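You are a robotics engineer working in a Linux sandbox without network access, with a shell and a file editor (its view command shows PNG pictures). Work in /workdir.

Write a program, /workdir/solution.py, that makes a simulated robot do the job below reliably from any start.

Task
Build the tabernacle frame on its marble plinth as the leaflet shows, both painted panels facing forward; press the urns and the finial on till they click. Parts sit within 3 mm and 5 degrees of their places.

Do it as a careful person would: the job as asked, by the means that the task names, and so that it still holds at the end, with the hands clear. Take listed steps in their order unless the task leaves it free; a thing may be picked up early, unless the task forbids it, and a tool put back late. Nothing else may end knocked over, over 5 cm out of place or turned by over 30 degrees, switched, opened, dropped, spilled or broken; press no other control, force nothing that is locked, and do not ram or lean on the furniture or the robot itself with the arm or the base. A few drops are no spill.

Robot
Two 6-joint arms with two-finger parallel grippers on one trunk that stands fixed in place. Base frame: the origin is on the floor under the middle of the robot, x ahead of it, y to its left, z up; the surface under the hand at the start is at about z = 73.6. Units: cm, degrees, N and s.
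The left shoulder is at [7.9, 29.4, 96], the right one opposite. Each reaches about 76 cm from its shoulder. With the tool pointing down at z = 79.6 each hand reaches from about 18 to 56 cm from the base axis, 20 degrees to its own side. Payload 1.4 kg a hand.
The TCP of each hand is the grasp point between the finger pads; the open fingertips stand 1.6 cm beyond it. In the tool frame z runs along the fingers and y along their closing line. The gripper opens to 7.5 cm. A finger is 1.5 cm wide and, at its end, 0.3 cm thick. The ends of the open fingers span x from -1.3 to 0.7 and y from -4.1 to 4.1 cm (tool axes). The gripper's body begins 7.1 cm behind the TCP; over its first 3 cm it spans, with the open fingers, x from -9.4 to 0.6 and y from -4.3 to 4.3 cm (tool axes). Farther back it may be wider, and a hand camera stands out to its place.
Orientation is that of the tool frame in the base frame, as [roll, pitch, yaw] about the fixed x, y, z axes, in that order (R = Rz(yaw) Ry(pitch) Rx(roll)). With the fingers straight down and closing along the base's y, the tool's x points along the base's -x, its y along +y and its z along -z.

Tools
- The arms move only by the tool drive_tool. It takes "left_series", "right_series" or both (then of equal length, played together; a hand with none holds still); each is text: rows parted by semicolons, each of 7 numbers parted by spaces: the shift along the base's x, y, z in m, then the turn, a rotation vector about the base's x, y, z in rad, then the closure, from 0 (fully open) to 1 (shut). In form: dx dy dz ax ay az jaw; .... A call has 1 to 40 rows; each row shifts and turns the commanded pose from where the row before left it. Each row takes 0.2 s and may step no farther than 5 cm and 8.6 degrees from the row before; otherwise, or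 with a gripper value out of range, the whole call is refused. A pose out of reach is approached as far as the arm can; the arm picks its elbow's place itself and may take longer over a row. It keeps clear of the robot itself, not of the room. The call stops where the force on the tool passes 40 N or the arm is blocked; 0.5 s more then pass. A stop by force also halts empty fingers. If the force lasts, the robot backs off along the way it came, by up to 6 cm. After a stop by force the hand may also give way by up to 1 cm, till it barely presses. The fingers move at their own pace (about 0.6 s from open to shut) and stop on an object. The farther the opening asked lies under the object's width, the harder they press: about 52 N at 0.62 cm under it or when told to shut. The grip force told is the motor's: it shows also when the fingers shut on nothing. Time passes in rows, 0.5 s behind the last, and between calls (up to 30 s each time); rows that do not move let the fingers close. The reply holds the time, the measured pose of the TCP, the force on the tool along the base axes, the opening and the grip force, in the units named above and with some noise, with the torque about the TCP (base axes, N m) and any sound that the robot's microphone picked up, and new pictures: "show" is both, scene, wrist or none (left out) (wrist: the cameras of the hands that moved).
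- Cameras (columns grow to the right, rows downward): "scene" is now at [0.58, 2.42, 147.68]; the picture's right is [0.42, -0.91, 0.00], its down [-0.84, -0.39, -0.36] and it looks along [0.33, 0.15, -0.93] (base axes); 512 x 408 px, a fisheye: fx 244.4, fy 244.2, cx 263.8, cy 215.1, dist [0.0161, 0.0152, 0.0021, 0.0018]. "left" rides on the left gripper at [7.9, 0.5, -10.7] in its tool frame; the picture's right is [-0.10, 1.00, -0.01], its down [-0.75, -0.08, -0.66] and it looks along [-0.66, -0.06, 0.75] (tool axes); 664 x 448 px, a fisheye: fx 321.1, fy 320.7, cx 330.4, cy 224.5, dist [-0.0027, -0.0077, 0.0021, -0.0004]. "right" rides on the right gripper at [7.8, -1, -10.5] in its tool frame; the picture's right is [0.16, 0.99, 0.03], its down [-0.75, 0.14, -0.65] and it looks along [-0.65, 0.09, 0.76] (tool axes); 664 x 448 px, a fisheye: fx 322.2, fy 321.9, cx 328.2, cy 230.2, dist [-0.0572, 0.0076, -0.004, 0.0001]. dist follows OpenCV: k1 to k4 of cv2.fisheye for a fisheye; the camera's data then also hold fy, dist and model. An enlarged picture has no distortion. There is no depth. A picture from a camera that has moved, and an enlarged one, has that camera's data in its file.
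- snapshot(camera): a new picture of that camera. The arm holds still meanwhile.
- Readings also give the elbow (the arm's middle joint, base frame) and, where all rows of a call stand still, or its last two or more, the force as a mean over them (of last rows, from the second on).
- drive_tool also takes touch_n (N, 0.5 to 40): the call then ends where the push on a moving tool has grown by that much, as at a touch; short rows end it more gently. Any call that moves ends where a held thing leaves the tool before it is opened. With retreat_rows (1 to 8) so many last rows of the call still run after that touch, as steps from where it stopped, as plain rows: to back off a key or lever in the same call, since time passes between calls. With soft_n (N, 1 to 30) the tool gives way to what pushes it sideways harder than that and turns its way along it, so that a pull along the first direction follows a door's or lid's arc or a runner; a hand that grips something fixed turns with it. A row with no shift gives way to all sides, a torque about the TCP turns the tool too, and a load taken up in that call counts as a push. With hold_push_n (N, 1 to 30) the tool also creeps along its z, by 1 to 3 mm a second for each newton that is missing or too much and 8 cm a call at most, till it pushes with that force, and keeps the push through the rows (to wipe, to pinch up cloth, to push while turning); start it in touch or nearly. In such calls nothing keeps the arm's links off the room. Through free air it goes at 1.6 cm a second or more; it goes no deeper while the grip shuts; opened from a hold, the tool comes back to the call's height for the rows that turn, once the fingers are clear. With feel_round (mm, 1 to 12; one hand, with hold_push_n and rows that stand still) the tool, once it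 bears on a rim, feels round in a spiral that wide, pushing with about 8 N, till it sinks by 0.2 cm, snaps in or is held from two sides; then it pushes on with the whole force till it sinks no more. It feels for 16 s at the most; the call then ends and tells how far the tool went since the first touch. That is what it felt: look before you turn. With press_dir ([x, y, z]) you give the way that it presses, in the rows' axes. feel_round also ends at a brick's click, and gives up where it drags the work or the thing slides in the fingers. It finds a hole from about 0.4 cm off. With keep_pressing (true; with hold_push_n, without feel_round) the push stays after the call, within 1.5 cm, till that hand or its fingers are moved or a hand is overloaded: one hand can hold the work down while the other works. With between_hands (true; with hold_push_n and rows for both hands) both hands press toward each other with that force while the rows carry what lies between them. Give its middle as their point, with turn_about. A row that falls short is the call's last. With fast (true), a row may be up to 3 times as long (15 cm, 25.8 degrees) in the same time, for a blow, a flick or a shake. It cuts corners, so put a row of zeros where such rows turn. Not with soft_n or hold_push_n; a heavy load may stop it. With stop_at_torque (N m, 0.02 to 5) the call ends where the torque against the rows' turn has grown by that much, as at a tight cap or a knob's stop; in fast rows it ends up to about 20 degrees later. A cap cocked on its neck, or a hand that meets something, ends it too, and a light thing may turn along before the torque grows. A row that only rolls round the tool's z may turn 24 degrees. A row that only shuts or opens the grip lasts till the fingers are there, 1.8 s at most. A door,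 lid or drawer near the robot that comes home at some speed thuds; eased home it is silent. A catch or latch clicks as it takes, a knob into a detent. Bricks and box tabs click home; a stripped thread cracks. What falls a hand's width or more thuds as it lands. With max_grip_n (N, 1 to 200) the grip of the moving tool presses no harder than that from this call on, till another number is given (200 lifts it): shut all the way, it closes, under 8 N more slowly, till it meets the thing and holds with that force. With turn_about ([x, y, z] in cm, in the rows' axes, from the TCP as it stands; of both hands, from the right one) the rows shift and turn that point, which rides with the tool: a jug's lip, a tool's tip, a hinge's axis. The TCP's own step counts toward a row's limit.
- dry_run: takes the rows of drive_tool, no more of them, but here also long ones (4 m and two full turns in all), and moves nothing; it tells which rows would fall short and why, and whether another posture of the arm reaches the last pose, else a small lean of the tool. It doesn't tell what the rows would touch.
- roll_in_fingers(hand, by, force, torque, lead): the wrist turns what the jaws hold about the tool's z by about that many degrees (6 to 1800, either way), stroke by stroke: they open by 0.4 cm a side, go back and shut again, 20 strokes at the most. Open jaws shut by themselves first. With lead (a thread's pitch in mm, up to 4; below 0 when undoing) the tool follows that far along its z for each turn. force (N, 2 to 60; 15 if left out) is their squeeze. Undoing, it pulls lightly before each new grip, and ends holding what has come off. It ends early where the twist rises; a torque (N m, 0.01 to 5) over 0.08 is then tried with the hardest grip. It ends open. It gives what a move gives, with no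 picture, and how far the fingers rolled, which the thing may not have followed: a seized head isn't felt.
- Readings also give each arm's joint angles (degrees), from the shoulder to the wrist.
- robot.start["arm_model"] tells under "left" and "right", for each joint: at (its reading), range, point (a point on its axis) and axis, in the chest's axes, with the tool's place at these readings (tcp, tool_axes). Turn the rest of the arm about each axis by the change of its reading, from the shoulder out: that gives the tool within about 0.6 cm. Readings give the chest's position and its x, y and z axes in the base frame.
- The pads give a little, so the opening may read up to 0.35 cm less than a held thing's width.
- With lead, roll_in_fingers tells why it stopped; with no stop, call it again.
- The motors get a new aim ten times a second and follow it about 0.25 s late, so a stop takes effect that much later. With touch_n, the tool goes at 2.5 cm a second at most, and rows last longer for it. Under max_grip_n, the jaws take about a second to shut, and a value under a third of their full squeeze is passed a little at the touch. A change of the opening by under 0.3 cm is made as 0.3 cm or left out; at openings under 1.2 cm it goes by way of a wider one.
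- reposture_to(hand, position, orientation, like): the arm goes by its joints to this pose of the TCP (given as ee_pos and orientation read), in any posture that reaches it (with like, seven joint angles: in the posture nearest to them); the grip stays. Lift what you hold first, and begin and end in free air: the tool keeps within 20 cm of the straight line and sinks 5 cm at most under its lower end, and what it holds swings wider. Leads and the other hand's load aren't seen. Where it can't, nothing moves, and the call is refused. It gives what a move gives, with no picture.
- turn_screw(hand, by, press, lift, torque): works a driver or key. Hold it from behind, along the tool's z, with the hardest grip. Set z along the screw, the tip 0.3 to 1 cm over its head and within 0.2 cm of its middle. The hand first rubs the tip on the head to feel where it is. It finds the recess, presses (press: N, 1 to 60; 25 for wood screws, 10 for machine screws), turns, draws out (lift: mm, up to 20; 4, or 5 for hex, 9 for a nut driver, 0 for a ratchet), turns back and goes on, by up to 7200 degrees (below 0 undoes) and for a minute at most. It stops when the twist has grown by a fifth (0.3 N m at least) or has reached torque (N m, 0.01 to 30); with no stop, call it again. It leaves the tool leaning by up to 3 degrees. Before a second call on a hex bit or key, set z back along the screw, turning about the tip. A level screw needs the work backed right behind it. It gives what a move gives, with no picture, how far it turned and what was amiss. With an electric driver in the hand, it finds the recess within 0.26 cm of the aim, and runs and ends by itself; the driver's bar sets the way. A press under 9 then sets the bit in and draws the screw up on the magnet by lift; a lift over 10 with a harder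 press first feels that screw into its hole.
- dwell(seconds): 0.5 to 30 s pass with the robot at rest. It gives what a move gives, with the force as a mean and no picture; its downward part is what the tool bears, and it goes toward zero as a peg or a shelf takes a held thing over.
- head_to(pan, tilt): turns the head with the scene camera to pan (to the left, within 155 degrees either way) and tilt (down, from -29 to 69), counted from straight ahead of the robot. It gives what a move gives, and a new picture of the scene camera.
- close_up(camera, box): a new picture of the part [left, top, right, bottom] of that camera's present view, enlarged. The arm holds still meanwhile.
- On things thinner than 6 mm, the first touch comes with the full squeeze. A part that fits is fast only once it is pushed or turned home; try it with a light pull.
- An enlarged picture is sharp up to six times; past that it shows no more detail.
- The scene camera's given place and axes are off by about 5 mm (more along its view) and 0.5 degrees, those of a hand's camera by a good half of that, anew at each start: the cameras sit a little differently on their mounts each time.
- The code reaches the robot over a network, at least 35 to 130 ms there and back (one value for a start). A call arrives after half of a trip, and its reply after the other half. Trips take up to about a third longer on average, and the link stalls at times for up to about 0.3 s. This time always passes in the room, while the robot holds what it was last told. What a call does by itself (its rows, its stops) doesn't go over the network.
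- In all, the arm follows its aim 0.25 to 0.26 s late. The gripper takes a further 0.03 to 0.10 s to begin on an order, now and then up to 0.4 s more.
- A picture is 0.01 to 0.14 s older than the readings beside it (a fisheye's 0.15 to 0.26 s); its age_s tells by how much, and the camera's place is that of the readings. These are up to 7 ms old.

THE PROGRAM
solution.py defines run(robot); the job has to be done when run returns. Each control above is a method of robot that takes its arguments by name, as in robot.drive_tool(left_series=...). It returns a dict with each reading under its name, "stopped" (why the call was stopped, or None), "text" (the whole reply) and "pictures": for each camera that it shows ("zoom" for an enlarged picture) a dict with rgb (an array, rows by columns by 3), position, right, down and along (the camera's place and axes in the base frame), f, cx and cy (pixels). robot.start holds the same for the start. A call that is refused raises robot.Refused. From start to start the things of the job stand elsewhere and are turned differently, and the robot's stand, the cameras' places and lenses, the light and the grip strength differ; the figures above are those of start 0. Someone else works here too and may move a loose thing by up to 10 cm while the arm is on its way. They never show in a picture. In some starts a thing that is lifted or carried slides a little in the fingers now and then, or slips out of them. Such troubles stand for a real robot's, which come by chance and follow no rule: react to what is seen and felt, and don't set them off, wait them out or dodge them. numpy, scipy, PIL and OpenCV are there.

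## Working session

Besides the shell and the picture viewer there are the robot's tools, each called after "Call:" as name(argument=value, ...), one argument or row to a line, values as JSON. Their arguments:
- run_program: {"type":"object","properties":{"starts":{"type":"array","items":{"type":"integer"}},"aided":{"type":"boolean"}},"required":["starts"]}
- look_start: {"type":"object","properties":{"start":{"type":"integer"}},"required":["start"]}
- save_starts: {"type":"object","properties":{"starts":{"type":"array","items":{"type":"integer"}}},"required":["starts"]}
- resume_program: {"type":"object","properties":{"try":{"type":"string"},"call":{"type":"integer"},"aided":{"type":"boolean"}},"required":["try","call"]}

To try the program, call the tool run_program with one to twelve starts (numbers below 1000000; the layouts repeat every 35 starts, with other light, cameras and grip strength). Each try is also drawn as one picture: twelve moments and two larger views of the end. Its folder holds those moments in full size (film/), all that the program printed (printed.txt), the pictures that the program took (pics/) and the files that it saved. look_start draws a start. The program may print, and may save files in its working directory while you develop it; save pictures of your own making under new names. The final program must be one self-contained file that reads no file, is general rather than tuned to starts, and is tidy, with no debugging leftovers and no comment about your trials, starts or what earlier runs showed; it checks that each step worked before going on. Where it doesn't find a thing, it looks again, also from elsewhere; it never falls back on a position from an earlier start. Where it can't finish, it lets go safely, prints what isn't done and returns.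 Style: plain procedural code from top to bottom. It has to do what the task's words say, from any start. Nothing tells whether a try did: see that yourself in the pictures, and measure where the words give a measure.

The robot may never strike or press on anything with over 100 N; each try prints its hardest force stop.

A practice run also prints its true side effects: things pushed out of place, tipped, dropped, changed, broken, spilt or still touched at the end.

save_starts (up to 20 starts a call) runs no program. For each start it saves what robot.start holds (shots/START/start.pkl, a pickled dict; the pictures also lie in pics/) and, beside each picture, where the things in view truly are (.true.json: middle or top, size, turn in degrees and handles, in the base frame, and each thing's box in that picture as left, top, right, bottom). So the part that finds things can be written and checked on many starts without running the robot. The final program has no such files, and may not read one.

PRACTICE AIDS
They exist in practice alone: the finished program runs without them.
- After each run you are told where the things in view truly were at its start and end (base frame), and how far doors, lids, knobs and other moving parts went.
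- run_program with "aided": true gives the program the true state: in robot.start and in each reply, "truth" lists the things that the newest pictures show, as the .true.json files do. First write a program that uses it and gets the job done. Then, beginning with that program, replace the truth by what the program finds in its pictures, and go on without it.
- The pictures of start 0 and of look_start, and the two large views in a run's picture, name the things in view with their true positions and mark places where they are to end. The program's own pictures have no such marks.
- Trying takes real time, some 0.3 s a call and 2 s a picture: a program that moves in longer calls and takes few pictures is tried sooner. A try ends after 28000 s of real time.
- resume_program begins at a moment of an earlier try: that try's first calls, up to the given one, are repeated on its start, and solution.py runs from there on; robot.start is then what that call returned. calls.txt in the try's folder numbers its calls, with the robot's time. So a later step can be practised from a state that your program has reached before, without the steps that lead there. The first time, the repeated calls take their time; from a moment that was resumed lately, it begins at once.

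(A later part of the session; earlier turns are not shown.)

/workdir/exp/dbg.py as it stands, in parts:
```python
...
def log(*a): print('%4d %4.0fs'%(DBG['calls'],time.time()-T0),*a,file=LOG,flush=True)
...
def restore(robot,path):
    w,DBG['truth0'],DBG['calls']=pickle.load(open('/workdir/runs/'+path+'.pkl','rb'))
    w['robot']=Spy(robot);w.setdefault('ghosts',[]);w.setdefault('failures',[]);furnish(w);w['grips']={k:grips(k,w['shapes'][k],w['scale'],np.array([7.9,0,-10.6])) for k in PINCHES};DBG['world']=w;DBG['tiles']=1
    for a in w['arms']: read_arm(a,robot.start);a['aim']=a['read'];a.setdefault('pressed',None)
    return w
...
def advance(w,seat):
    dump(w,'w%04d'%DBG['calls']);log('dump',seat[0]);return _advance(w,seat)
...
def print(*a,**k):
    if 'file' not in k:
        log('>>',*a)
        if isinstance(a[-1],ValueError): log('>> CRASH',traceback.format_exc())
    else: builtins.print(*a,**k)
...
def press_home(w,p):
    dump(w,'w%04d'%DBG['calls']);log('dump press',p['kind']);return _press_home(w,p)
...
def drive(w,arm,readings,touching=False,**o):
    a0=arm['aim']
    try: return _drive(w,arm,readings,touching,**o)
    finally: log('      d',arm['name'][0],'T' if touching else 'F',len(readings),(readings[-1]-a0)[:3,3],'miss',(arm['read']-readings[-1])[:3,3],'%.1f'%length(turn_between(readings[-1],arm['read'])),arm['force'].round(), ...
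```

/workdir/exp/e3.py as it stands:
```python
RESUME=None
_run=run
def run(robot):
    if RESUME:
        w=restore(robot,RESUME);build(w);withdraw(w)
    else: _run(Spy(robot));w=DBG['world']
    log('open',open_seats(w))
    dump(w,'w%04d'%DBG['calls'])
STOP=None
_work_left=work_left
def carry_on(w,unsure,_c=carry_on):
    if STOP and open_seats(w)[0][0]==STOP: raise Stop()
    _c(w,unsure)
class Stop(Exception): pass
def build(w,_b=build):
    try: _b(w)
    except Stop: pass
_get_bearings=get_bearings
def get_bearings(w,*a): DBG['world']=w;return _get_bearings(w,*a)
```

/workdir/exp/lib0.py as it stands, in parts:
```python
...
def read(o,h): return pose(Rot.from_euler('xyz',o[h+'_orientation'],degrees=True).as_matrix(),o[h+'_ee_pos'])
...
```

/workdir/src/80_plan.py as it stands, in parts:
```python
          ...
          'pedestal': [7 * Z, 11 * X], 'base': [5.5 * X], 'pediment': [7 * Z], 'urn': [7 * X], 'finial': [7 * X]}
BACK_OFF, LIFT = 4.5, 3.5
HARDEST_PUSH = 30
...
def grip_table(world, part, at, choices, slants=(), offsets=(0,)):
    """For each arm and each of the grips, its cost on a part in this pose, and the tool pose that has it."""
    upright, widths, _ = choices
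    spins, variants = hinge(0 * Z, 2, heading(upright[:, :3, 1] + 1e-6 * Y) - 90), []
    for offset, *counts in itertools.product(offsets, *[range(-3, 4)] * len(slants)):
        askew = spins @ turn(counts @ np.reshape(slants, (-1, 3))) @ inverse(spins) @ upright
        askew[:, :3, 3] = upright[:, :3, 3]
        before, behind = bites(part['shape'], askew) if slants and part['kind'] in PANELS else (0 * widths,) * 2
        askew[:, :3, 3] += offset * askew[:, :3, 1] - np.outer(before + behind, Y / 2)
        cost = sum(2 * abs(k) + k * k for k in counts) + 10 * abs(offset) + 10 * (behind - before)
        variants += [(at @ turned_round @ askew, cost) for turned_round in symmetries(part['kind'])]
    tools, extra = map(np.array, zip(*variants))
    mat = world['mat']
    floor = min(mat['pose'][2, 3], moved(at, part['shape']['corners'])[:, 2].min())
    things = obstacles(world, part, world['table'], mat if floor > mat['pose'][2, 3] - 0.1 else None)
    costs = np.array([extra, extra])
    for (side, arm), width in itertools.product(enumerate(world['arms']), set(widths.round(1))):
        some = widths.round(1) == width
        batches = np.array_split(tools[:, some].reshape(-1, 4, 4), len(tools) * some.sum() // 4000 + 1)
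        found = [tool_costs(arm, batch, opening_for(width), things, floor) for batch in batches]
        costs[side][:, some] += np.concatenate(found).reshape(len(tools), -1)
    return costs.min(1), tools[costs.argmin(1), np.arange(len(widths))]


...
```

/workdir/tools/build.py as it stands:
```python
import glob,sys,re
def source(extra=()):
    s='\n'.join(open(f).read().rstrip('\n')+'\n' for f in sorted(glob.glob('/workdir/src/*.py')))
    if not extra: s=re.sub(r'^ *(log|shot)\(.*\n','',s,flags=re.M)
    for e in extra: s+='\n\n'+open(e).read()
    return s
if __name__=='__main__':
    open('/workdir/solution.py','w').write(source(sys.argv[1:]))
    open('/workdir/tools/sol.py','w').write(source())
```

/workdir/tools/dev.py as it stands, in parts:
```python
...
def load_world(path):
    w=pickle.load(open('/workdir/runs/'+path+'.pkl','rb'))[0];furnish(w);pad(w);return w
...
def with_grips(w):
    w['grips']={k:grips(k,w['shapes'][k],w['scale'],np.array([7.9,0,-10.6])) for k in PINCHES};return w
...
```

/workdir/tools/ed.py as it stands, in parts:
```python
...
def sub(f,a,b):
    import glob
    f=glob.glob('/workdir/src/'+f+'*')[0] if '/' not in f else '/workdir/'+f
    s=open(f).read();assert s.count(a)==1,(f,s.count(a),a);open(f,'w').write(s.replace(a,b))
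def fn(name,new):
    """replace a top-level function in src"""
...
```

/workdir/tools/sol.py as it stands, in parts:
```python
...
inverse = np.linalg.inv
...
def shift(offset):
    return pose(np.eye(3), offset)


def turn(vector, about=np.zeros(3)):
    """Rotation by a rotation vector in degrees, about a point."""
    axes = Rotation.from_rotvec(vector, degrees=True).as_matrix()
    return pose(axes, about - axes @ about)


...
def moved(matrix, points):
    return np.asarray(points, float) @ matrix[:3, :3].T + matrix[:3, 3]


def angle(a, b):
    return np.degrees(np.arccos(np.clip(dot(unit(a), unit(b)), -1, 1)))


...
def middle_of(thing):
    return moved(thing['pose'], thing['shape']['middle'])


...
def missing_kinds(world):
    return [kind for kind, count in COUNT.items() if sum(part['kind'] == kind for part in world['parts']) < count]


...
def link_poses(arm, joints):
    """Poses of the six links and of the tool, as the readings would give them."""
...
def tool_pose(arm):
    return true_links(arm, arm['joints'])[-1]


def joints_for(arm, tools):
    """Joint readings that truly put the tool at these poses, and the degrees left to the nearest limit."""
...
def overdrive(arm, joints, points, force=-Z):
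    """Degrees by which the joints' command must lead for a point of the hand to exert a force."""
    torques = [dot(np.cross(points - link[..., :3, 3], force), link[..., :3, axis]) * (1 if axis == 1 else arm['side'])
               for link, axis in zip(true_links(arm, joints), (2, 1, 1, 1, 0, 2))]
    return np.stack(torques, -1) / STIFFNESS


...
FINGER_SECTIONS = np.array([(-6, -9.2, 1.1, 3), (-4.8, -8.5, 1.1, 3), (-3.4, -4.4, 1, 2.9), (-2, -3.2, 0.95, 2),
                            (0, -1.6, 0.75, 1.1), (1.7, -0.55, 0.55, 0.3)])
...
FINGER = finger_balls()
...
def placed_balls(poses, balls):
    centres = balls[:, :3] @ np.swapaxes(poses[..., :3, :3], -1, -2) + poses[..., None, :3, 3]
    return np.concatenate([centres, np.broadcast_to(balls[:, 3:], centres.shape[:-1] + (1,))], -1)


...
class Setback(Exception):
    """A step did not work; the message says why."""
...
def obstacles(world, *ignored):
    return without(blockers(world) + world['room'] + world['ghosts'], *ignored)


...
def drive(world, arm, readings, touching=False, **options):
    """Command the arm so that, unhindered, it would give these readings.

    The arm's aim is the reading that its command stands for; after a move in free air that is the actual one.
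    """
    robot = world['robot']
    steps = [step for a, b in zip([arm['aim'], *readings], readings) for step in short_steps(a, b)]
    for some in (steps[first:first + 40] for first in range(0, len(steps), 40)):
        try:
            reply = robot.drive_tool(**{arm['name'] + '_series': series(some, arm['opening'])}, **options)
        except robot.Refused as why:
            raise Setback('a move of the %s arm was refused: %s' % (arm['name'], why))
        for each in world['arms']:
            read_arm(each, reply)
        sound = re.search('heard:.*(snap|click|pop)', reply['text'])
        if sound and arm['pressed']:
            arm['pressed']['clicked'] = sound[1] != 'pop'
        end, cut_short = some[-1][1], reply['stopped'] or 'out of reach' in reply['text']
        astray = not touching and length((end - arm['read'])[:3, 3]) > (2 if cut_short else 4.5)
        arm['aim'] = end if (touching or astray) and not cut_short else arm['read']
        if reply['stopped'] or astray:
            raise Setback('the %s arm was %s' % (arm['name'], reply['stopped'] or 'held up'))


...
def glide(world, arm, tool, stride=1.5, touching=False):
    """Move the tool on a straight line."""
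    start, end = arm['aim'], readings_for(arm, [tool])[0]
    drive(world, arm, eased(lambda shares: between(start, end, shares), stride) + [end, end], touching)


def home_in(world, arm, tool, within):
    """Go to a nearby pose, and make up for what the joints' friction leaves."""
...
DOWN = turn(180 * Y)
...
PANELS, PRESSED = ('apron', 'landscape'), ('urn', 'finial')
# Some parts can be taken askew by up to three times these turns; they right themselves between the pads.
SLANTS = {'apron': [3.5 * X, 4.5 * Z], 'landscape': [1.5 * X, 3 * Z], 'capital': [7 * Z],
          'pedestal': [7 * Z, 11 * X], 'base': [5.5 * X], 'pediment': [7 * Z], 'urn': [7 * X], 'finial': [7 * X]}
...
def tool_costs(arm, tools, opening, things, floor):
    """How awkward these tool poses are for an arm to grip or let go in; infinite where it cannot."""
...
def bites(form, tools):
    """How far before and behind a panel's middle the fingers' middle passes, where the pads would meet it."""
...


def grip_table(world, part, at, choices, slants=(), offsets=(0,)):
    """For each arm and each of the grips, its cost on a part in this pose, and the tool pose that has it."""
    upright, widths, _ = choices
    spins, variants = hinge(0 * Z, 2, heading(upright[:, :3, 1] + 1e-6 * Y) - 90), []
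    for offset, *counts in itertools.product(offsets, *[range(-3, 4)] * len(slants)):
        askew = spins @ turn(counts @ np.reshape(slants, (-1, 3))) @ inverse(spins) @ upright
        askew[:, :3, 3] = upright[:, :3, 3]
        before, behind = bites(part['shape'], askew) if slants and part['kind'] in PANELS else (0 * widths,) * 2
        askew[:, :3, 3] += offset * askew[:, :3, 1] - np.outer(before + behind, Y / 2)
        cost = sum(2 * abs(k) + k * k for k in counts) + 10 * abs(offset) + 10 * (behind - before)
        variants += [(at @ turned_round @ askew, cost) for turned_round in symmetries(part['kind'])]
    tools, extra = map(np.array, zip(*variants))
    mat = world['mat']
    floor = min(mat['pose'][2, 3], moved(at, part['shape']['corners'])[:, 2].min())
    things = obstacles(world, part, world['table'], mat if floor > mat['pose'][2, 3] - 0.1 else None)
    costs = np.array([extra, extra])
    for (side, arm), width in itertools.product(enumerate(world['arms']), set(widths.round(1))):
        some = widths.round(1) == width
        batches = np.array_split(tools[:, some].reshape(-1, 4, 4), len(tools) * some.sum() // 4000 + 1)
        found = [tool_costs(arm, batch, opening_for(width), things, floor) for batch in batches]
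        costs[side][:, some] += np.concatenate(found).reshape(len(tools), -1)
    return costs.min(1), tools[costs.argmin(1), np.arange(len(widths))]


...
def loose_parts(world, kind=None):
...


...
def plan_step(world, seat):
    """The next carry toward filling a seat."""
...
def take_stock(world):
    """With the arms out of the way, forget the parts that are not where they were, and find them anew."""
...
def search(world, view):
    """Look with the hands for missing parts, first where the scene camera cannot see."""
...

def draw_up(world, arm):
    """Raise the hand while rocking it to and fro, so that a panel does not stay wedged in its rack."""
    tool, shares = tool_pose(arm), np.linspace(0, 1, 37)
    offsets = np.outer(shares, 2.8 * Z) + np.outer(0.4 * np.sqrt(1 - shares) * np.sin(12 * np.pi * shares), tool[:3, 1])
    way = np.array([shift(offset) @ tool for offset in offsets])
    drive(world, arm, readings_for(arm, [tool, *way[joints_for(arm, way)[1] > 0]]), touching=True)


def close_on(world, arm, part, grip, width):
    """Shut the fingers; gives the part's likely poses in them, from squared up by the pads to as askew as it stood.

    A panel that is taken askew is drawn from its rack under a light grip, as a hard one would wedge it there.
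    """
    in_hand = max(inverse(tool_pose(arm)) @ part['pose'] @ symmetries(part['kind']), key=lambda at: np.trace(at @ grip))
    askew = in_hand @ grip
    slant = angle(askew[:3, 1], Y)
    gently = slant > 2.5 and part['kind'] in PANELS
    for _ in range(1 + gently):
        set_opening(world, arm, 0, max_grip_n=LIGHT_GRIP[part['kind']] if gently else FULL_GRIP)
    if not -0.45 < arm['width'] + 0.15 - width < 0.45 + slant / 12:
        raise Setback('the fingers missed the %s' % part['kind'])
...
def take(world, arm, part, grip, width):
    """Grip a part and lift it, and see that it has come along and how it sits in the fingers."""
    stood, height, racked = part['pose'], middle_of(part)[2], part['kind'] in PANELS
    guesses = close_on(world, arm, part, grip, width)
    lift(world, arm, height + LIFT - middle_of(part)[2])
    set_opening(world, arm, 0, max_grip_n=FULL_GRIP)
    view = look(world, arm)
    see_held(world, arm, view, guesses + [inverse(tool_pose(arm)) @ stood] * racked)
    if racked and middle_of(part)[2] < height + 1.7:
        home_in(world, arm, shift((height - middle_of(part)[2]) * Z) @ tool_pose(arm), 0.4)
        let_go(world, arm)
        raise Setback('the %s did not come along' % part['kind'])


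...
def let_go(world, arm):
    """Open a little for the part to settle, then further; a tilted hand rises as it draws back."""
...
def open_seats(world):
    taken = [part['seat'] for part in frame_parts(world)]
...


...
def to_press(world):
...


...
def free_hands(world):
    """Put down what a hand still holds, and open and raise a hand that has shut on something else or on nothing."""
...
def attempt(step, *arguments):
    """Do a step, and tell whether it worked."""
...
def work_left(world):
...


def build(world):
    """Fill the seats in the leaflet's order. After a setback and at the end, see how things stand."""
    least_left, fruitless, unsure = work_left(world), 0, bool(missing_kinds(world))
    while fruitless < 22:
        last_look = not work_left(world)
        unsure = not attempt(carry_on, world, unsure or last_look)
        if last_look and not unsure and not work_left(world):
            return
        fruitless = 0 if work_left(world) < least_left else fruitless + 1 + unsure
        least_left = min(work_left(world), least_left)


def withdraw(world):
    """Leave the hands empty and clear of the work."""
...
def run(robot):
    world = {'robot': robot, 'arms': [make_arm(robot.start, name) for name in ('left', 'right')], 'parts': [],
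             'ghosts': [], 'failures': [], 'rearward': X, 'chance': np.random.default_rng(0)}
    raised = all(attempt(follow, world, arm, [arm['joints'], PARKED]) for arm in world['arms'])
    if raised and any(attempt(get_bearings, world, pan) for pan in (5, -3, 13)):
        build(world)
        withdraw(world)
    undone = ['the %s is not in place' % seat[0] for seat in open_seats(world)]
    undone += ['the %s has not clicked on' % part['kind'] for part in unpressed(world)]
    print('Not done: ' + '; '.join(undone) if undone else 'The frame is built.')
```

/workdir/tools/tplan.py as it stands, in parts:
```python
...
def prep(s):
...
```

```bash
cd /workdir/tools && cat > t1.py <<'E'
from tplan import *
zs=np.arange(1.6,-4.8,-0.1)
PAD=np.vstack([np.linspace((np.interp(z,*FINGER_SECTIONS.T[[0,1]]),0,z),(np.interp(z,*FINGER_SECTIONS.T[[0,2]]),0,z),30) for z in zs])
for s in (27,31,'043_start62','041_start97'):
    if type(s)==int: w,pl=prep(s)
    else:
        n=[l[:4] for l in open('/workdir/runs/%s/log.txt'%s) if 'dump landscape' in l][0];w=with_grips(load_world('%s/w%04d'%(s,int(n))))
    p=loose_parts(w,'landscape')[0];size=p['shape']['size'];sc=w['scale']
    things=obstacles(w,p,w['table'],w['mat']);floor=w['mat']['pose'][2,3]
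    G=list(itertools.product((-3.8,0,3.8),(0,180),range(-90,91,10),(0,1.25,),np.arange(-12,13,1.5),(-9,-6,-3,0,3,6,9)))
    T=np.array([shift([x*sc,0,11.7*sc])@turn([lean,0,yaw])@turn(spin*Z)@turn(slope*Y)@DOWN@shift(-short*Z) for x,spin,slope,short,lean,yaw in G]);res=[]
    for arm in w['arms']:
        c=tool_costs(arm,p['pose']@T,2.8,things,floor)
        for k in np.flatnonzero(np.isfinite(c)):
            q=moved(T[k],PAD);q=q[(abs(q[:,0])<size[0]/2)&(q[:,2]<size[2])]
            th=np.radians(np.arange(0,25,.5));sp=[np.array([np.ptp(q[:,1]+sg*t*q[:,2]) for t in th]) for sg in (1,-1)]
            sp=min(sp,key=min);d=-np.diff(sp)/np.diff(th);h=(1.12-1/np.cos(th[1:]))/np.tan(th[1:])*sc
            ratio=np.where((h<1.6)&(d>0),d/np.maximum(h,.01),0).max()
            res.append((ratio,arm['name'][0],G[k],c[k],sp[0],joints_for(arm,p['pose']@T[k])[0].round()))
    print(s)
    for xx in (0,3.8):
      for yy in (0,3,6):
        r=sorted([x for x in res if abs(x[2][5])==yy and abs(x[2][0])==xx],key=lambda x:x[0]+x[3]/10+x[4])[:2]
        print('   x%.0f y%.0f'%(xx,yy),' | '.join('r%.1f %s spin%d s%d sh%.0f l%.1f c%.0f sp%.2f %s'%(x[0],x[1],x[2][1],x[2][2],x[2][3],x[2][4],x[3],x[4],x[5]) for x in r))
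E
python t1.py
```

```text
27
   x0 y0 r3.6 l spin0 s-80 sh1 l10.5 c25 sp0.35 [ 29.  84.  28.  -5.  36. -24.] | r4.4 l spin0 s-80 sh1 l12.0 c21 sp0.40 [ 29.  82.  31.  -6.  37. -26.]
   x0 y3 r0.0 l spin0 s-80 sh1 l3.0 c25 sp0.37 [ 29.  84.  27.  -5.  38. -16.] | r1.1 l spin0 s-80 sh1 l4.5 c19 sp0.41 [ 29.  83.  30.  -6.  38. -17.]
   x0 y6 r0.0 l spin0 s-80 sh1 l3.0 c13 sp0.65 [ 30.  79.  37. -11.  41. -14.] | r0.0 l spin0 s-80 sh1 l1.5 c14 sp0.60 [ 30.  80.  35. -10.  41. -13.]
   x4 y0 r0.0 l spin0 s-80 sh1 l1.5 c15 sp0.05 [ 26.  78.  38.  -7.  31. -18.] | r0.0 l spin0 s-80 sh1 l3.0 c14 sp0.10 [ 26.  77.  40.  -8.  32. -20.]
   x4 y3 r0.0 l spin0 s-80 sh1 l0.0 c13 sp0.10 [ 26.  75.  44. -12.  34. -15.] | r0.0 l spin0 s-80 sh0 l0.0 c13 sp0.16 [ 27.  79.  38.  -9.  35. -14.]
   x4 y6 r0.0 l spin0 s-70 sh1 l3.0 c11 sp0.25 [ 28.  73.  39.   7.  43. -26.] | r0.0 r spin0 s50 sh0 l7.5 c4 sp0.97 [ 2. 71. 42. 55. 40. 96.]
31
   x0 y0 r2.0 r spin180 s0 sh1 l-7.5 c3 sp0.22 [-3. 55. 49. 69. 90. 90.] | r1.7 r spin180 s10 sh1 l-6.0 c7 sp0.19 [-7. 58. 44. 72. 80. 86.]
   x0 y3 r0.0 r spin180 s0 sh0 l-6.0 c6 sp0.38 [-3. 59. 44. 71. 90. 87.] | r0.0 r spin180 s20 sh0 l-7.5 c5 sp0.42 [-9. 62. 44. 70. 69. 80.]
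   x0 y6 r0.0 r spin180 s20 sh1 l-12.0 c2 sp0.47 [-10.  57.  50.  65.  68.  76.] | r0.0 r spin180 s10 sh0 l-9.0 c2 sp0.57 [-6. 58. 49. 66. 79. 80.]
   x4 y0 r1.8 r spin180 s20 sh1 l-6.0 c4 sp0.20 [-6. 59. 47. 69. 70. 87.] | r1.7 r spin180 s10 sh1 l-6.0 c5 sp0.19 [-2. 58. 46. 70. 80. 91.]
   x4 y3 r0.0 r spin180 s20 sh0 l-7.5 c2 sp0.42 [-5. 60. 48. 67. 70. 85.] | r0.0 r spin180 s20 sh1 l-7.5 c4 sp0.28 [-6. 59. 46. 69. 70. 84.]
   x4 y6 r0.0 r spin180 s20 sh1 l-10.5 c2 sp0.42 [-6. 57. 50. 66. 69. 81.] | r0.0 r spin180 s20 sh1 l-12.0 c2 sp0.47 [-6. 55. 54. 62. 69. 81.]
043_start62
   x0 y0 
   x0 y3 r3.2 r spin180 s-50 sh1 l12.0 c15 sp0.56 [  3.  65.  38.  63.  40. -85.] | r4.7 r spin180 s-50 sh0 l12.0 c10 sp0.78 [  4.  65.  40.  61.  40. -84.]
   x0 y6 r2.5 r spin180 s-50 sh1 l10.5 c7 sp0.66 [  3.  63.  43.  59.  40. -81.] | r2.3 r spin0 s40 sh1 l10.5 c7 sp0.86 [-1. 69. 38. 62. 49. 93.]
   x4 y0 r4.4 l spin0 s-70 sh1 l12.0 c14 sp0.41 [ 28.  68.  49.  -1.  37. -40.]
   x4 y3 r1.9 l spin0 s-70 sh1 l7.5 c13 sp0.33 [ 28.  68.  49.  -2.  38. -34.] | r2.5 l spin0 s-70 sh1 l9.0 c10 sp0.38 [ 28.  67.  51.  -4.  39. -35.]
   x4 y6 r0.0 r spin0 s40 sh0 l10.5 c3 sp1.18 [ 4. 68. 44. 54. 50. 99.] | r0.0 l spin0 s-70 sh1 l3.0 c13 sp0.26 [ 28.  68.  49.  -2.  39. -28.]
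041_start97
   x0 y0 
   x0 y3 r2.8 r spin180 s-40 sh1 l12.0 c12 sp0.51 [  6.  62.  40.  62.  50. -82.] | r3.2 r spin180 s-50 sh1 l12.0 c10 sp0.56 [  3.  64.  40.  62.  40. -85.]
   x0 y6 r2.0 r spin0 s40 sh1 l10.5 c5 sp0.84 [-1. 68. 41. 61. 49. 93.] | r2.4 r spin0 s40 sh1 l12.0 c3 sp0.89 [-1. 66. 45. 57. 49. 93.]
   x4 y0 r0.0 l spin0 s-80 sh1 l-1.5 c24 sp0.05 [ 25.  75.  44. -14.  27. -19.] | r0.0 l spin0 s-80 sh1 l0.0 c26 sp0.00 [ 25.  74.  46. -15.  27. -20.]
   x4 y3 r1.9 l spin0 s-70 sh1 l7.5 c12 sp0.33 [ 28.  68.  49.  -1.  38. -35.] | r0.9 l spin0 s-80 sh1 l6.0 c23 sp0.24 [ 25.  74.  44. -13.  25. -28.]
   x4 y6 r0.0 l spin0 s-70 sh1 l3.0 c11 sp0.25 [ 28.  68.  49.  -2.  39. -29.] | r0.0 r spin0 s40 sh0 l10.5 c3 sp1.18 [ 4. 67. 45. 53. 50. 99.]
```

```bash
cd /workdir/tools && grep -A26 '== landscape' ../runs/043_start62/log.txt | head -28 | cut -c1-5,11-150; grep -A26 '== landscape' ../runs/041_start97/log.txt | head -26 | cut -c1-5,11-150
```

```text
 329  == landscape 51 left True w0.9 tilt 70 70
 330        d l F 29 [ 31.98 -31.1  -45.74] miss [-0.2   0.31  0.35] 0.8 [-2.  2.  2.] [ 24.  56.  68.  -9.  39. -27.] 
 331    look left [ 24.  56.  68.  -9.  39. -27.] m0.81 d0.29 a0.24
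 332        d l F 4 [-0.18 -0.4  -0.3 ] miss [ 0.15 -0.02 -0.  ] 0.7 [-7.  3.  1.] [ 25.  57.  66.  -9.  38. -28.] 
 333        d l F 8 [ 0.84 -3.84 -1.29] miss [-0.16 -0.15  0.15] 0.5 [-4.  2.  1.] [ 28.  65.  55.  -7.  41. -25.] 
 334    look left [ 28.  65.  55.  -7.  41. -24.] m0.86 d0.16 a0.25
 335        d l F 4 [ 0.67 -0.14 -0.14] miss [ 0.02  0.08 -0.01] 0.3 [-8.  4.  1.] [ 28.  67.  51.  -5.  41. -25.] 
 336        d l F 3 [0. 0. 0.] miss [-0.06  0.01 -0.24] 0.1 [-2.  1.  0.] [ 28.  67.  51.  -5.  42. -25.] 
 337        d l F 3 [0. 0. 0.] miss [0. 0. 0.] 0.0 [-2.  1.  0.] [ 28.  67.  51.  -5.  42. -25.] 
 338        d l T 38 [0.04 0.02 2.82] miss [-0.03  0.   -1.37] 1.3 [ 1. -0. -2.] [ 28.  66.  49.  -0.  42. -25.] 
 338      draw 0 [-0.07  0.06  1.44] 1.22
 339        d l F 5 [ 0.05 -0.    1.05] miss [-0.11  0.04 -1.41] 1.7 [-6.  3. -3.] [ 28.  66.  44.   6.  42. -27.] 
 340        d l F 5 [ 0.11 -0.04  1.41] miss [-0.12  0.14 -1.39] 1.1 [ 8. -4. -4.] [ 28.  65.  47.   4.  43. -26.] 
 341        d l F 6 [-0.33  0.3  -2.76] miss [-0.33 -0.05 -0.3 ] 2.7 [ 5. -2. -0.] [ 28.  64.  52.  -3.  41. -25.] 
 342        d l F 4 [0. 0. 0.] miss [-0.   -0.   -0.01] 0.0 [ 4. -1. -0.] [ 28.  64.  52.  -3.  41. -25.] 
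 343        d l F 3 [0. 0. 0.] miss [ 0.21  0.12 -0.05] 1.1 [ 3. -1. -1.] [ 28.  64.  52.  -3.  42. -24.] 
 344        d l F 3 [0. 0. 0.] miss [0.05 0.   0.07] 0.1 [-2.  1. -1.] [ 28.  64.  52.  -3.  42. -25.] 
 345        d l F 12 [-1.09  3.83  2.57] miss [-0.04 -0.25 -0.26] 0.6 [ 6. -3. -1.] [ 25.  55.  64.  -4.  40. -26.] 
 345  >> Setback: the left hand is held up
 346        d l F 28 [-31.91  31.51  42.7 ] miss [0.22 0.15 0.68] 1.0 [0. 1. 2.] [ 15. -34.  73.  50.  90.  -1.] 
 355    find ['landscape', 'urn'] [] missing ['landscape', 'urn']
 356        d l F 31 [ 24.46   4.64 -49.1 ] miss [-0.11  0.03  0.13] 0.7 [ 1. -0.  1.] [-14.  41.  84.  47.  58.  71.] 
 357    look left [-14.  41.  83.  48.  58.  71.] m0.90 d0.09 a0.21
 357    find ['landscape', 'urn'] [] missing ['landscape', 'urn']
 359        d l F 75 [ -0.54 -18.9    7.94] miss [-0.15  0.08 -0.52] 1.1 [0. 0. 1.] [ 28.  30.  76.  54.  87. -99.] 
 360    look left [ 28.  30.  76.  55.  87. -99.] m0.84 d0.10 a0.18
 360    find ['landscape', 'urn'] [('urn', 0.82, 86), ('landscape', 0.75, 0)] missing []
 305  == landscape 32 left True w0.9 tilt 70 70
 306        d l F 29 [ 32.46 -31.4  -45.73] miss [0.07 0.15 0.63] 0.9 [-1.  2.  0.] [ 24.  62.  55.   2.  33. -32.] 
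 307    look left [ 24.  61.  56.   2.  33. -32.] m0.78 d0.29 a0.26
 308        d l F 4 [ 0.22 -0.13 -0.55] miss [-0.13  0.05 -0.27] 0.3 [-7.  2.  0.] [ 24.  63.  54.   2.  33. -32.] 
 309        d l F 8 [ 0.59 -3.9  -1.03] miss [-0.05 -0.16  0.19] 0.4 [-2.  1. -0.] [ 27.  72.  38.   6.  35. -29.] 
 310    look left [ 27.  72.  39.   6.  36. -29.] m0.76 d1.04 a0.74
 311        d l F 4 [ 0.92 -0.04 -0.12] miss [-0.06  0.07 -0.03] 0.4 [-10.   5.   0.] [ 27.  77.  29.  11.  36. -29.] 
 312        d l F 3 [0. 0. 0.] miss [ 0.2  -0.09 -0.33] 1.0 [ 4. -2. -0.] [ 27.  77.  30.  10.  36. -30.] 
 313        d l T 4 [ 0.33 -0.25  1.7 ] miss [-0.22  0.35 -1.39] 2.3 [ 1.  0. -2.] [ 27.  77.  29.  10.  36. -30.] 
 313      draw 1.5 [0.12 0.09 0.31] 0.99
 314        d l T 4 [ 0.1  -0.08  0.57] miss [-0.15  0.32 -1.43] 2.8 [-4.  2. -1.] [ 27.  78.  27.  11.  36. -30.] 
 314      draw 2.0 [ 0.31 -0.03  0.83] 0.99
 315        d l T 4 [ 0.09 -0.07  0.57] miss [-0.19  0.54 -1.68] 3.3 [ 9. -4. -3.] [ 27.  77.  27.  11.  36. -30.] 
 315      draw 2.5 [0.38 0.11 1.16] 0.99
 316        d l T 4 [ 0.09 -0.07  0.57] miss [-0.43  0.42 -1.88] 3.8 [-2.  1. -1.] [ 27.  77.  28.  10.  35. -30.] 
 316      draw 3.0 [ 0.24 -0.1   1.53] 0.99
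 317        d l T 4 [ 0.08 -0.07  0.58] miss [-0.56  0.19 -1.2 ] 3.6 [-2.  1. -2.] [ 27.  76.  27.  10.  35. -30.] 
 317      draw 3.5 [ 0.24 -0.44  2.78] 0.93
 318        d l F 4 [-0.57  0.2  -0.32] miss [-0.27  0.2  -0.56] 2.0 [-4.  2. -1.] [ 27.  77.  23.  15.  35. -30.] 
 319        d l F 3 [0. 0. 0.] miss [-0.02 -0.04 -0.1 ] 0.1 [-1.  0. -0.] [ 27.  77.  24.  15.  35. -30.] 
 320    look left [ 27.  77.  25.  14.  35. -30.] m0.77 d1.43 a1.37
 321    views [array([ 0.86, 65.95]), array([  0.99, 179.9 ])] [0.15 0.26 0.36 0.28 0.04 0.21] 46
 321    held landscape m0.96 [ 0.01  0.01 -0.02] [-0.39  8.2  -0.35] w 0.87
 323        d l F 44 [-16.66  29.63   4.93] miss [ 0.02 -0.21  0.29] 0.6 [-1. -0.  0.] [ -4.  10. 128. -14.  16. -42.] 
 324    look left [ -4.  10. 129. -13.  16. -42.] m0.84 d0.07 a0.27
 325    views [array([ 0.93, 18.25]), array([  0.98, 146.4 ])] [0.57 0.8 ] 2
```

```bash
cd /workdir/tools && for r in 043_start85 043_start93 042_start120; do echo $r; grep -B4 -A12 -m1 'left the tool' ../runs/$r/log.txt | cut -c1-5,11-170; done; grep -h 'left the tool' ../runs/043_start85/log.txt | head -1
```

```text
043_start85
  50    look left [  8.  75.  41.  48.  61. 107.] m0.96 d0.09 a0.14
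  51        d l F 4 [-0.05 -0.2  -0.63] miss [0.03 0.03 0.13] 0.2 [-7.  1.  1.] [  8.  75.  40.  48.  62. 107.] 
  52        d l F 3 [0. 0. 0.] miss [-0.11  0.07 -0.68] 0.7 [ 0.  1. -0.] [  8.  76.  41.  47.  62. 106.] 
  53        d l F 3 [0. 0. 0.] miss [0. 0. 0.] 0.0 [-1.  1. -0.] [  8.  76.  41.  47.  62. 106.] 
  54     ! stopped in row 32 (left hand): the held thing left the tool; the commanded pose is now the measured one ['stopped in row 32 (left hand): the held thing le
  54        d l T 38 [ 0.01 -0.    2.8 ] miss [-0.17 -0.2  -0.71] 0.9 [-8.  0.  0.] [  8.  75.  38.  52.  62. 106.] 
  54  >> Setback: the left arm was stopped in row 32 (left hand): the held thing left the tool; the commanded pose is now the measured one
  55        d l F 4 [-0.  0.  0.] miss [ 0.01 -0.    0.01] 0.0 [-5.  1.  0.] [  8.  75.  37.  52.  62. 106.] 
  56     ! stopped in row 5 (left hand): the held thing left the tool; the commanded pose is now the measured one ['stopped in row 5 (left hand): the held thing left
  56        d l F 6 [ 0.01 -0.    2.5 ] miss [ 0.11  0.04 -0.48] 0.3 [ 6. -1. -1.] [  8.  74.  36.  55.  62. 106.] 
  56  >> Setback: the left arm was stopped in row 5 (left hand): the held thing left the tool; the commanded pose is now the measured one
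  57        d l F 4 [-0.  0. -0.] miss [-0.12 -0.04 -0.37] 0.2 [ 4. -1.  0.] [  8.  73.  37.  54.  62. 106.] 
  58        d l F 4 [ 0. -0. -0.] miss [-0.  0.  0.] 0.0 [ 3. -0. -0.] [  8.  73.  37.  54.  62. 106.] 
  59        d l F 3 [0. 0. 0.] miss [ 0.07 -0.01  0.24] 0.1 [-4.  0.  0.] [  8.  74.  36.  55.  62. 106.] 
  60        d l F 3 [0. 0. 0.] miss [-0.01 -0.03 -0.15] 0.0 [ 4. -1. -0.] [  8.  74.  36.  54.  62. 106.] 
  61        d l F 12 [-0.71  1.59  4.19] miss [ 0.09  0.02 -0.42] 0.3 [ 6. -1. -1.] [  7.  68.  38.  59.  62. 104.] 
  62        d l F 34 [-35.08  12.28  50.18] miss [-0.06  0.06  0.46] 0.4 [-0. -0.  1.] [ 15. -34.  72.  52.  89.   0.] 
043_start93
  87        d l F 5 [0.45 0.01 0.91] miss [ 0.33 -0.09  0.55] 0.5 [-3.  1.  0.] [ 11.  74.  41.  30.  46. -54.] 
  88        d l F 4 [-0.33  0.09 -0.55] miss [-0.16  0.06 -0.38] 0.6 [ 8. -1. -1.] [ 10.  74.  42.  30.  46. -54.] 
  89        d l F 3 [0. 0. 0.] miss [ 0.01  0.01 -0.05] 1.5 [ 3.  0. -0.] [ 10.  73.  43.  29.  46. -55.] 
  90        d l F 3 [0. 0. 0.] miss [0.04 0.04 0.06] 0.1 [-4.  1.  0.] [ 10.  73.  44.  29.  46. -55.] 
  91     ! stopped in row 34 (left hand): the held thing left the tool; the commanded pose is now the measured one ['stopped in row 34 (left hand): the held thing le
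  91        d l T 38 [0.01 0.   2.81] miss [ 0.05  0.19 -0.12] 1.1 [ 5. -1. -0.] [ 10.  71.  43.  32.  46. -54.] 
  91  >> Setback: the left arm was stopped in row 34 (left hand): the held thing left the tool; the commanded pose is now the measured one
  92        d l F 4 [ 0. -0.  0.] miss [-0.1   0.07 -0.22] 0.3 [ 5. -1. -0.] [ 10.  71.  43.  32.  46. -54.] 
  93        d l F 4 [ 0. -0.  0.] miss [ 0.  0. -0.] 0.0 [ 3. -0. -0.] [ 10.  71.  43.  32.  46. -54.] 
  94        d l F 3 [0. 0. 0.] miss [-0.03 -0.03  0.1 ] 0.1 [-6.  1.  0.] [ 10.  71.  43.  32.  46. -54.] 
  95        d l F 3 [0. 0. 0.] miss [0.01 0.01 0.01] 0.0 [ 1. -0. -1.] [ 10.  71.  43.  32.  46. -54.] 
  96        d l F 12 [-1.15  2.65  3.59] miss [-0.07 -0.15 -0.46] 0.4 [ 7. -1. -1.] [  8.  63.  50.  35.  45. -57.] 
  97        d l F 26 [-37.03  11.24  51.72] miss [0.34 0.   0.54] 0.7 [-1. -2.  3.] [ 16. -34.  74.  50.  90.  -0.] 
 106    find ['apron'] [('apron', 0.85, 0)] missing []
 106  dump apron
 107        d r F 27 [ 22.81  33.16 -49.76] miss [ 0.17 -0.24  0.66] 0.6 [1. 0. 1.] [ 49.  48.  75.  13. 125.  35.] 
 108    look right [ 49.  48.  75.  13. 125.  35.] m0.90 d0.13 a0.10
042_start120
  47        d l F 4 [-0.   -0.56 -0.42] miss [-0.03  0.02 -0.05] 0.4 [-8.  1.  1.] [  8.  75.  41.  47.  61. 107.] 
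  48        d l F 3 [0. 0. 0.] miss [ 0.14 -0.02 -0.07] 0.4 [-1.  0.  0.] [  8.  75.  41.  47.  61. 107.] 
  49        d l T 4 [ 0.57 -0.27  1.22] miss [-0.53  0.24 -1.07] 1.8 [ 4. -1. -1.] [  8.  75.  41.  46.  61. 107.] 
  49      draw 1.5 [ 0.04 -0.03  0.15] 1.57
  50     ! stopped in row 4 (left hand): the held thing left the tool; the commanded pose is now the measured one ['stopped in row 4 (left hand): the held thing left
  50        d l T 4 [ 0.18 -0.09  0.41] miss [-0.61  0.08 -1.06] 1.8 [-0.  0. -0.] [  8.  75.  40.  47.  61. 107.] 
  50  >> Setback: the left arm was stopped in row 4 (left hand): the held thing left the tool; the commanded pose is now the measured one
  51        d l F 4 [-0.  0.  0.] miss [-0.11  0.07 -0.09] 0.5 [0. 0. 1.] [  8.  75.  40.  47.  61. 106.] 
  52     ! stopped in row 6 (left hand): the held thing left the tool; the commanded pose is now the measured one ['stopped in row 6 (left hand): the held thing left
  52        d l F 6 [0.01 0.01 2.5 ] miss [-0.02  0.12 -0.39] 0.6 [ 2.  1. -1.] [  8.  73.  40.  50.  61. 107.] 
  52  >> Setback: the left arm was stopped in row 6 (left hand): the held thing left the tool; the commanded pose is now the measured one
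  53        d l F 4 [-0. -0. -0.] miss [-0.04 -0.08  0.01] 0.0 [-0.  0. -0.] [  8.  73.  40.  49.  61. 107.] 
  54        d l F 4 [-0.  0. -0.] miss [ 0. -0.  0.] 0.0 [-0.  0. -0.] [  8.  73.  40.  49.  61. 107.] 
  55        d l F 3 [0. 0. 0.] miss [0. 0. 0.] 0.0 [ 1. -0.  0.] [  8.  73.  40.  49.  61. 107.] 
  56        d l F 3 [0. 0. 0.] miss [ 0.01  0.   -0.01] 0.0 [2. 0. 0.] [  8.  73.  40.  49.  61. 107.] 
  57        d l F 12 [-0.79  1.68  4.15] miss [-0.05 -0.17 -0.47] 0.4 [ 8. -1. -2.] [  7.  67.  44.  53.  61. 105.] 
  58        d l F 34 [-35.07  12.51  51.06] miss [-0.    0.07  0.38] 0.5 [1. 1. 2.] [ 15. -34.  72.  52.  88.   0.] 
  54  151s    ! stopped in row 32 (left hand): the held thing left the tool; the commanded pose is now the measured one ['stopped in row 32 (left hand): the held thing left the tool; the commanded pose is now the measured one']
```

```bash
cd /workdir/tools && cat > t.py <<'E'
from dev import *
w=load_world('043_start120/w0362')
for p in w['parts']: print(p['kind'],'seat' in p,middle_of(p).round(1))
print(tool_pose(w['arms'][1])[:3,3],tool_pose(w['arms'][0])[:3,3])
E
python t.py; ls ../runs/043_start120 | grep -v -e '^[okw]0'; sed -n 355,364p ../runs/043_start120/calls.txt | cut -c1-120; grep -l thud ../runs/*/log.txt | while read f; do echo $f $(grep thud $f | cut -c1-5 | tr '\n' ' '); done
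```

```text
column False [ 54.9 -23.3  80.3]
pediment False [71.4 37.9 76.9]
landscape False [ 63.6 -22.9  81. ]
column False [ 56.9 -14.7  80.3]
cornice False [39.2 46.8 75.6]
capital False [ 35.3 -34.2  75.5]
finial False [ 73.4 -20.   75.7]
plinth True [43.8 14.9 76.3]
capital False [ 62.7 -31.5  75.5]
frieze False [49.9 34.5 76.7]
pedestal True [49.9 11.2 79.1]
pedestal True [37.8 18.6 79.1]
urn False [ 36.4 -17.1  75.9]
urn False [ 45.8 -13.7  75.9]
base True [37.8 18.6 81.8]
base True [49.9 11.2 81.8]
apron True [43.8 14.9 77.8]
sill True [43.8 14.9 80.1]
[47.67  9.02 85.52] [ 27.74  23.89 135.52]
calls.txt
film
film.png
log.txt
pics
printed.txt
solution.py
survey.pkl
355 706.9 s drive_tool
356 708.5 s drive_tool
357 709.9 s drive_tool
358 711.4 s drive_tool
359 712.8 s drive_tool
360 715.8 s drive_tool
361 715.9 s snapshot
362 716.3 s close_up
363 723.2 s drive_tool
364 723.3 s snapshot
../runs/024_start29/log.txt 501
../runs/043_start120/log.txt 360
```

```bash
cd /workdir/tools && cat ed.py; cat > e.py <<'E'
from ed import *
sub('80',"SLANTS = {'apron': [3.5 * X, 4.5 * Z], 'landscape': [1.5 * X, 3 * Z],","SLANTS = {'apron': [4.5 * X, 2 * Z], 'landscape': [3 * X, 2 * Z],")
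sub('80',"+ 10 * abs(offset) + 10 * (behind - before)","+ 10 * abs(offset)\n        cost += (15 + 12 * np.abs(upright[:, 0, 3])) * (behind - before)")
fn('draw_up','''def draw_up(world, arm):
    """Pull upward harder and harder, swaying to and fro, till a panel is out of its rack."""
    start, joints = tool_pose(arm), arm['joints']
    up, across = (overdrive(arm, joints, start[:3, 3], way) for way in (Z, start[:3, 1]))
    for count, newtons in enumerate(np.arange(1.5, 9, 0.5)):
        lead = newtons * (up + np.outer([0, 0.18, 0.25, 0.25], (-1) ** count * across))
        drive(world, arm, link_poses(arm, joints + lead)[-1], touching=True)
        log('    draw', newtons, (tool_pose(arm) - start)[:3, 3], arm['width'])
        if (tool_pose(arm) - start)[2, 3] > 2.7:
            return
    put_back(world, arm, start)


def put_back(world, arm, tool):
    kind = arm['held']['kind']
    glide(world, arm, tool, 0.8)
    home_in(world, arm, tool, 0.4)
    let_go(world, arm)
    raise Setback('the %s did not come along' % kind)
''')
sub('85',"""        home_in(world, arm, shift((height - middle_of(part)[2]) * Z) @ tool_pose(arm), 0.4)
        let_go(world, arm)
        raise Setback('the %s did not come along' % part['kind'])
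""","""        put_back(world, arm, shift((height - middle_of(part)[2]) * Z) @ tool_pose(arm))
""")
sub('65',"""        end, cut_short =""","""        world['unsure'] |= bool(re.search('heard:.*thud', reply['text']))
        end, cut_short =""")
fn('carry_on','''def carry_on(world):
    if world['unsure']:
        free_hands(world)
        take_stock(world)
        world['unsure'] = False
    if to_press(world):
        press_home(world, to_press(world)[0])
    elif open_seats(world):
        advance(world, open_seats(world)[0])
''')
fn('build','''def build(world):
    """Fill the seats in the leaflet's order. After a setback or a thud, and at the end, see how things stand."""
    least_left, fruitless, world['unsure'] = work_left(world), 0, bool(missing_kinds(world))
    while fruitless < 22:
        last_look = not work_left(world)
        world['unsure'] |= last_look
        if not attempt(carry_on, world):
            world['unsure'] = True
        elif last_look and not work_left(world):
            return
        fruitless = 0 if work_left(world) < least_left else fruitless + 1 + world['unsure']
        least_left = min(work_left(world), least_left)
''')
sub('90',"'rearward': X, 'chance'","'unsure': False, 'rearward': X, 'chance'")
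E
python e.py; cd ..; sed -i 's/def carry_on(w,unsure,_c=carry_on)/def carry_on(w,_c=carry_on)/; s/_c(w,unsure)/_c(w)/; s/^STOP=None/STOP="pedestal"/' exp/e3.py; sed -i "s/w.setdefault('ghosts',\[\]);/w.setdefault('ghosts',[]);w.setdefault('unsure',False);/" exp/dbg.py; python tools/build.py exp/dbg.py exp/e3.py; cd tools; cat > t.py <<'E'
from tplan import *
import re
for d in sorted(glob.glob('/workdir/runs/04[123]_start*')):
  s=d.split('/')[-1]
  for kind in PANELS:
    n=[l[:4] for l in open(d+'/log.txt') if 'dump '+kind in l]
    if not n or int(s.split('start')[1])%35 not in ((27,31) if kind=='landscape' else (3,6,15,20,23,26)): continue
    w=with_grips(load_world('%s/w%04d'%(s,int(n[0]))));w['failures']=[]
    if not loose_parts(w,kind): continue
    try: mv=plan_step(w,[x for x in open_seats(w) if x[0]==kind][0])
    except Setback as e: print(s,e);continue
    p=mv['part'];t=inverse(p['pose'])@mv['tool'];y=t[:3,1];b=bites(p['shape'],t[None])
    print(s,p['kind'],mv['arm']['name'],mv['final'],'c%.0f l%.0f y%.0f s%.0f'%(mv['cost'],np.degrees(np.arcsin(abs(y[2]))),np.degrees(np.arcsin(abs(y[0]))),angle(t[:3,2],-Z)),t[:3,3].round(1),'sp%.2f'%(b[1]-b[0])[0],joints_for(mv['arm'],mv['tool'])[1].round())
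E
python t.py
```

```text
import re
def sub(f,a,b):
    import glob
    f=glob.glob('/workdir/src/'+f+'*')[0] if '/' not in f else '/workdir/'+f
    s=open(f).read();assert s.count(a)==1,(f,s.count(a),a);open(f,'w').write(s.replace(a,b))
def fn(name,new):
    """replace a top-level function in src"""
    import glob
    for f in glob.glob('/workdir/src/*.py'):
        s=open(f).read();m=re.search(r'^def %s\(.*?(?=\n\n\n|\Z)'%name,s,re.S|re.M)
        if m:
            t=s[:m.start()]+new.strip('\n')+s[m.end():] if new.strip() else s[:m.start()]+s[m.end():].lstrip('\n')
            open(f,'w').write(t.rstrip('\n')+'\n');return
    raise KeyError(name)
041_start101 landscape right True c9 l0 y0 s30 [-0.   0.  11.5] sp0.00 20.0
041_start73 apron left False c34 l4 y2 s50 [1.  0.1 3.2] sp0.15 14.0
041_start76 apron left True c29 l14 y0 s13 [-0.   0.2  3.6] sp0.27 15.0
041_start85 apron left False c45 l14 y0 s33 [0.6 0.2 3.5] sp0.33 11.0
041_start90 apron left False c48 l14 y0 s47 [0.  0.  2.3] sp0.58 13.0
041_start93 apron left False c51 l14 y0 s51 [1.  0.1 3.2] sp0.34 12.0
041_start96 apron left True c16 l4 y0 s5 [0.  0.  3.1] sp0.14 18.0
041_start97 landscape left True c53 l0 y0 s80 [-4.8 -0.  11.2] sp0.00 8.0
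042_start120 apron left False c43 l14 y0 s33 [0.6 0.2 3.5] sp0.33 14.0
042_start41 apron left True c29 l14 y0 s14 [0.  0.2 3.7] sp0.27 15.0
042_start55 apron left False c46 l13 y2 s24 [0.4 0.2 3.5] sp0.39 15.0
042_start58 apron left False c53 l13 y2 s52 [1.  0.2 3.2] sp0.36 14.0
042_start73 apron left False c35 l4 y2 s50 [1.  0.1 3.2] sp0.15 13.0
042_start85 apron left False c45 l14 y0 s33 [0.6 0.2 3.5] sp0.33 11.0
042_start90 apron left False c49 l14 y0 s47 [0.5 0.1 2.8] sp0.41 13.0
042_start93 apron left False c53 l13 y2 s52 [1.  0.2 3.2] sp0.36 15.0
043_start120 apron left False c43 l14 y0 s33 [0.6 0.2 3.5] sp0.33 13.0
043_start125 apron left False c47 l13 y2 s24 [0.4 0.2 3.5] sp0.39 14.0
043_start58 apron left False c50 l13 y2 s52 [0.  0.  2.4] sp0.60 15.0
043_start61 apron left True c16 l5 y0 s4 [-0.   0.   3.1] sp0.14 18.0
043_start62 landscape right False c66 l9 y6 s51 [-0.  -0.4 11. ] sp0.66 20.0
043_start85 apron left False c44 l14 y0 s33 [0.6 0.2 3.5] sp0.33 12.0
043_start93 apron left False c52 l13 y2 s52 [1.  0.2 3.2] sp0.36 16.0
```

```bash
cd /workdir/tools && cat > e.py <<'E'
from ed import *
fn('bites','''def bites(part, tools):
    """For grips on a panel, how far off its middle the pads would meet it, and the cost of wedging it in its rack."""
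    x, y, z, _ = np.moveaxis(placed_balls(tools, FINGER * [1, 0, 1, 0]), -1, 0)
    (wide, _, high), leans = part['shape']['size'], np.arange(-16, 17, 2)
    met, depths = (np.abs(x) < wide / 2 + 0.2) & (z < high + 0.2), y + np.multiply.outer(np.radians(leans), z)
    depths = np.where(met, depths, depths[..., :1])
    spreads, upright = np.ptp(depths, axis=2), depths[len(leans) // 2]
    wedged = spreads[np.abs(leans) <= RACK_PLAY[part['kind']]].min(0) - spreads.min(0)
    cost = (10 * np.ptp(upright, axis=1) + 120 * wedged) * (1 + np.abs(tools[:, 0, 3]) ** 2 / 6)
    return (upright.min(1) + upright.max(1)) / 2, cost
''')
s=open('/workdir/src/80_plan.py').read()
a=s.index("        before, behind = bites");b=s.index("        variants +=")
s=s[:a]+"""        off_middle, cost = bites(part, askew) if slants and part['kind'] in PANELS else (0 * widths, 0 * widths)
        askew[:, :3, 3] += offset * askew[:, :3, 1] - np.outer(off_middle, Y)
        cost += sum(2 * abs(k) + k * k for k in counts) + 10 * abs(offset)
"""+s[b:]
s=s.replace("BACK_OFF, LIFT =","RACK_PLAY = {'apron': 8, 'landscape': 4}\nBACK_OFF, LIFT =")
open('/workdir/src/80_plan.py','w').write(s)
E
python e.py; sed -i "s/b=bites(p\['shape'\],t\[None\])/b=bites(p,t[None])/; s/'sp%.2f'%(b\[1\]-b\[0\])\[0\]/'w%.0f'%b[1][0]/" t.py; cp t.py panelplan.py; time python t.py
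```

```text
041_start101 landscape right True c9 l0 y0 s30 [-0.   0.  11.5] w0 20.0
041_start73 apron left False c32 l4 y2 s50 [1.  0.1 3.2] w2 14.0
041_start76 apron left False c29 l9 y0 s22 [0.2 0.1 3.1] w4 17.0
041_start85 apron left False c56 l13 y2 s33 [0.6 0.2 3.5] w19 17.0
041_start90 apron left False c58 l9 y4 s51 [1.  0.1 3.1] w9 9.0
041_start93 apron left False c60 l9 y6 s51 [1.  0.1 3.2] w11 13.0
041_start96 apron left True c15 l4 y0 s11 [0.1 0.  3.1] w1 19.0
041_start97 landscape left True c53 l0 y0 s80 [-4.8 -0.  11.2] w0 8.0
042_start120 apron left False c51 l9 y4 s46 [0.5 0.1 2.9] w8 13.0
042_start41 apron left False c29 l9 y0 s22 [0.2 0.1 3.1] w4 18.0
042_start55 apron left False c53 l9 y4 s51 [1.  0.1 3.1] w9 12.0
042_start58 apron left False c64 l13 y2 s52 [1.  0.2 3.2] w21 14.0
042_start73 apron left False c33 l9 y0 s51 [0.5 0.  2.9] w4 21.0
042_start85 apron left False c56 l13 y2 s33 [0.6 0.2 3.5] w19 17.0
042_start90 apron left False c59 l9 y6 s51 [1.  0.1 3.1] w11 16.0
042_start93 apron left False c64 l13 y2 s52 [1.  0.2 3.2] w21 15.0
043_start120 apron left False c52 l9 y4 s46 [0.5 0.1 2.9] w8 12.0
043_start125 apron left False c53 l9 y4 s51 [1.  0.1 3.1] w9 12.0
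043_start58 apron left False c59 l9 y6 s51 [1.  0.1 3.2] w11 13.0
043_start61 apron left True c15 l5 y0 s11 [0.1 0.  3.1] w1 19.0
043_start62 landscape left True c63 l3 y6 s70 [-4.7 -0.5 11.5] w12 15.0
043_start85 apron left False c54 l9 y4 s46 [0.5 0.1 2.9] w8 12.0
043_start93 apron left False c61 l9 y6 s51 [1.  0.1 3.2] w11 11.0
real	0m50.437s
user	0m55.267s
sys	0m0.364s
```

```bash
cd /workdir && python tools/build.py exp/dbg.py exp/e3.py; cd tools; grep -n '== pedestal' ../runs/043_start58/log.txt | cut -c1-80;  grep -n '>>' ../runs/043_start58/log.txt | cut -c1-120 | head -12
```

```text
252: 281  559s == pedestal 15 right True w0.8 tilt 50 50
365: 363  713s == pedestal 41 right True w0.8 tilt 62 60
375: 379  736s == pedestal 48 right True w0.8 tilt 65 60
84:  92  211s >> Setback: the left hand is held up
95: 107  238s >> Setback: a part is not where it was
101: 119  253s >> Setback: the painted side of the apron is not clear
107: 131  272s >> Setback: the painted side of the apron is not clear
118: 146  298s >> Setback: a part is not where it was
129: 161  327s >> Setback: a part is not where it was
152: 188  378s >> Setback: the left hand is held up
161: 196  392s >> Setback: the left hand is held up
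167: 208  418s >> Setback: no hand can bring the apron to its seat
371: 369  724s >> Setback: the right arm cannot reach that far
387: 390  756s >> Setback: the fingers missed the pedestal
396: 406  781s >> Setback: no hand can bring the pedestal to its seat
```

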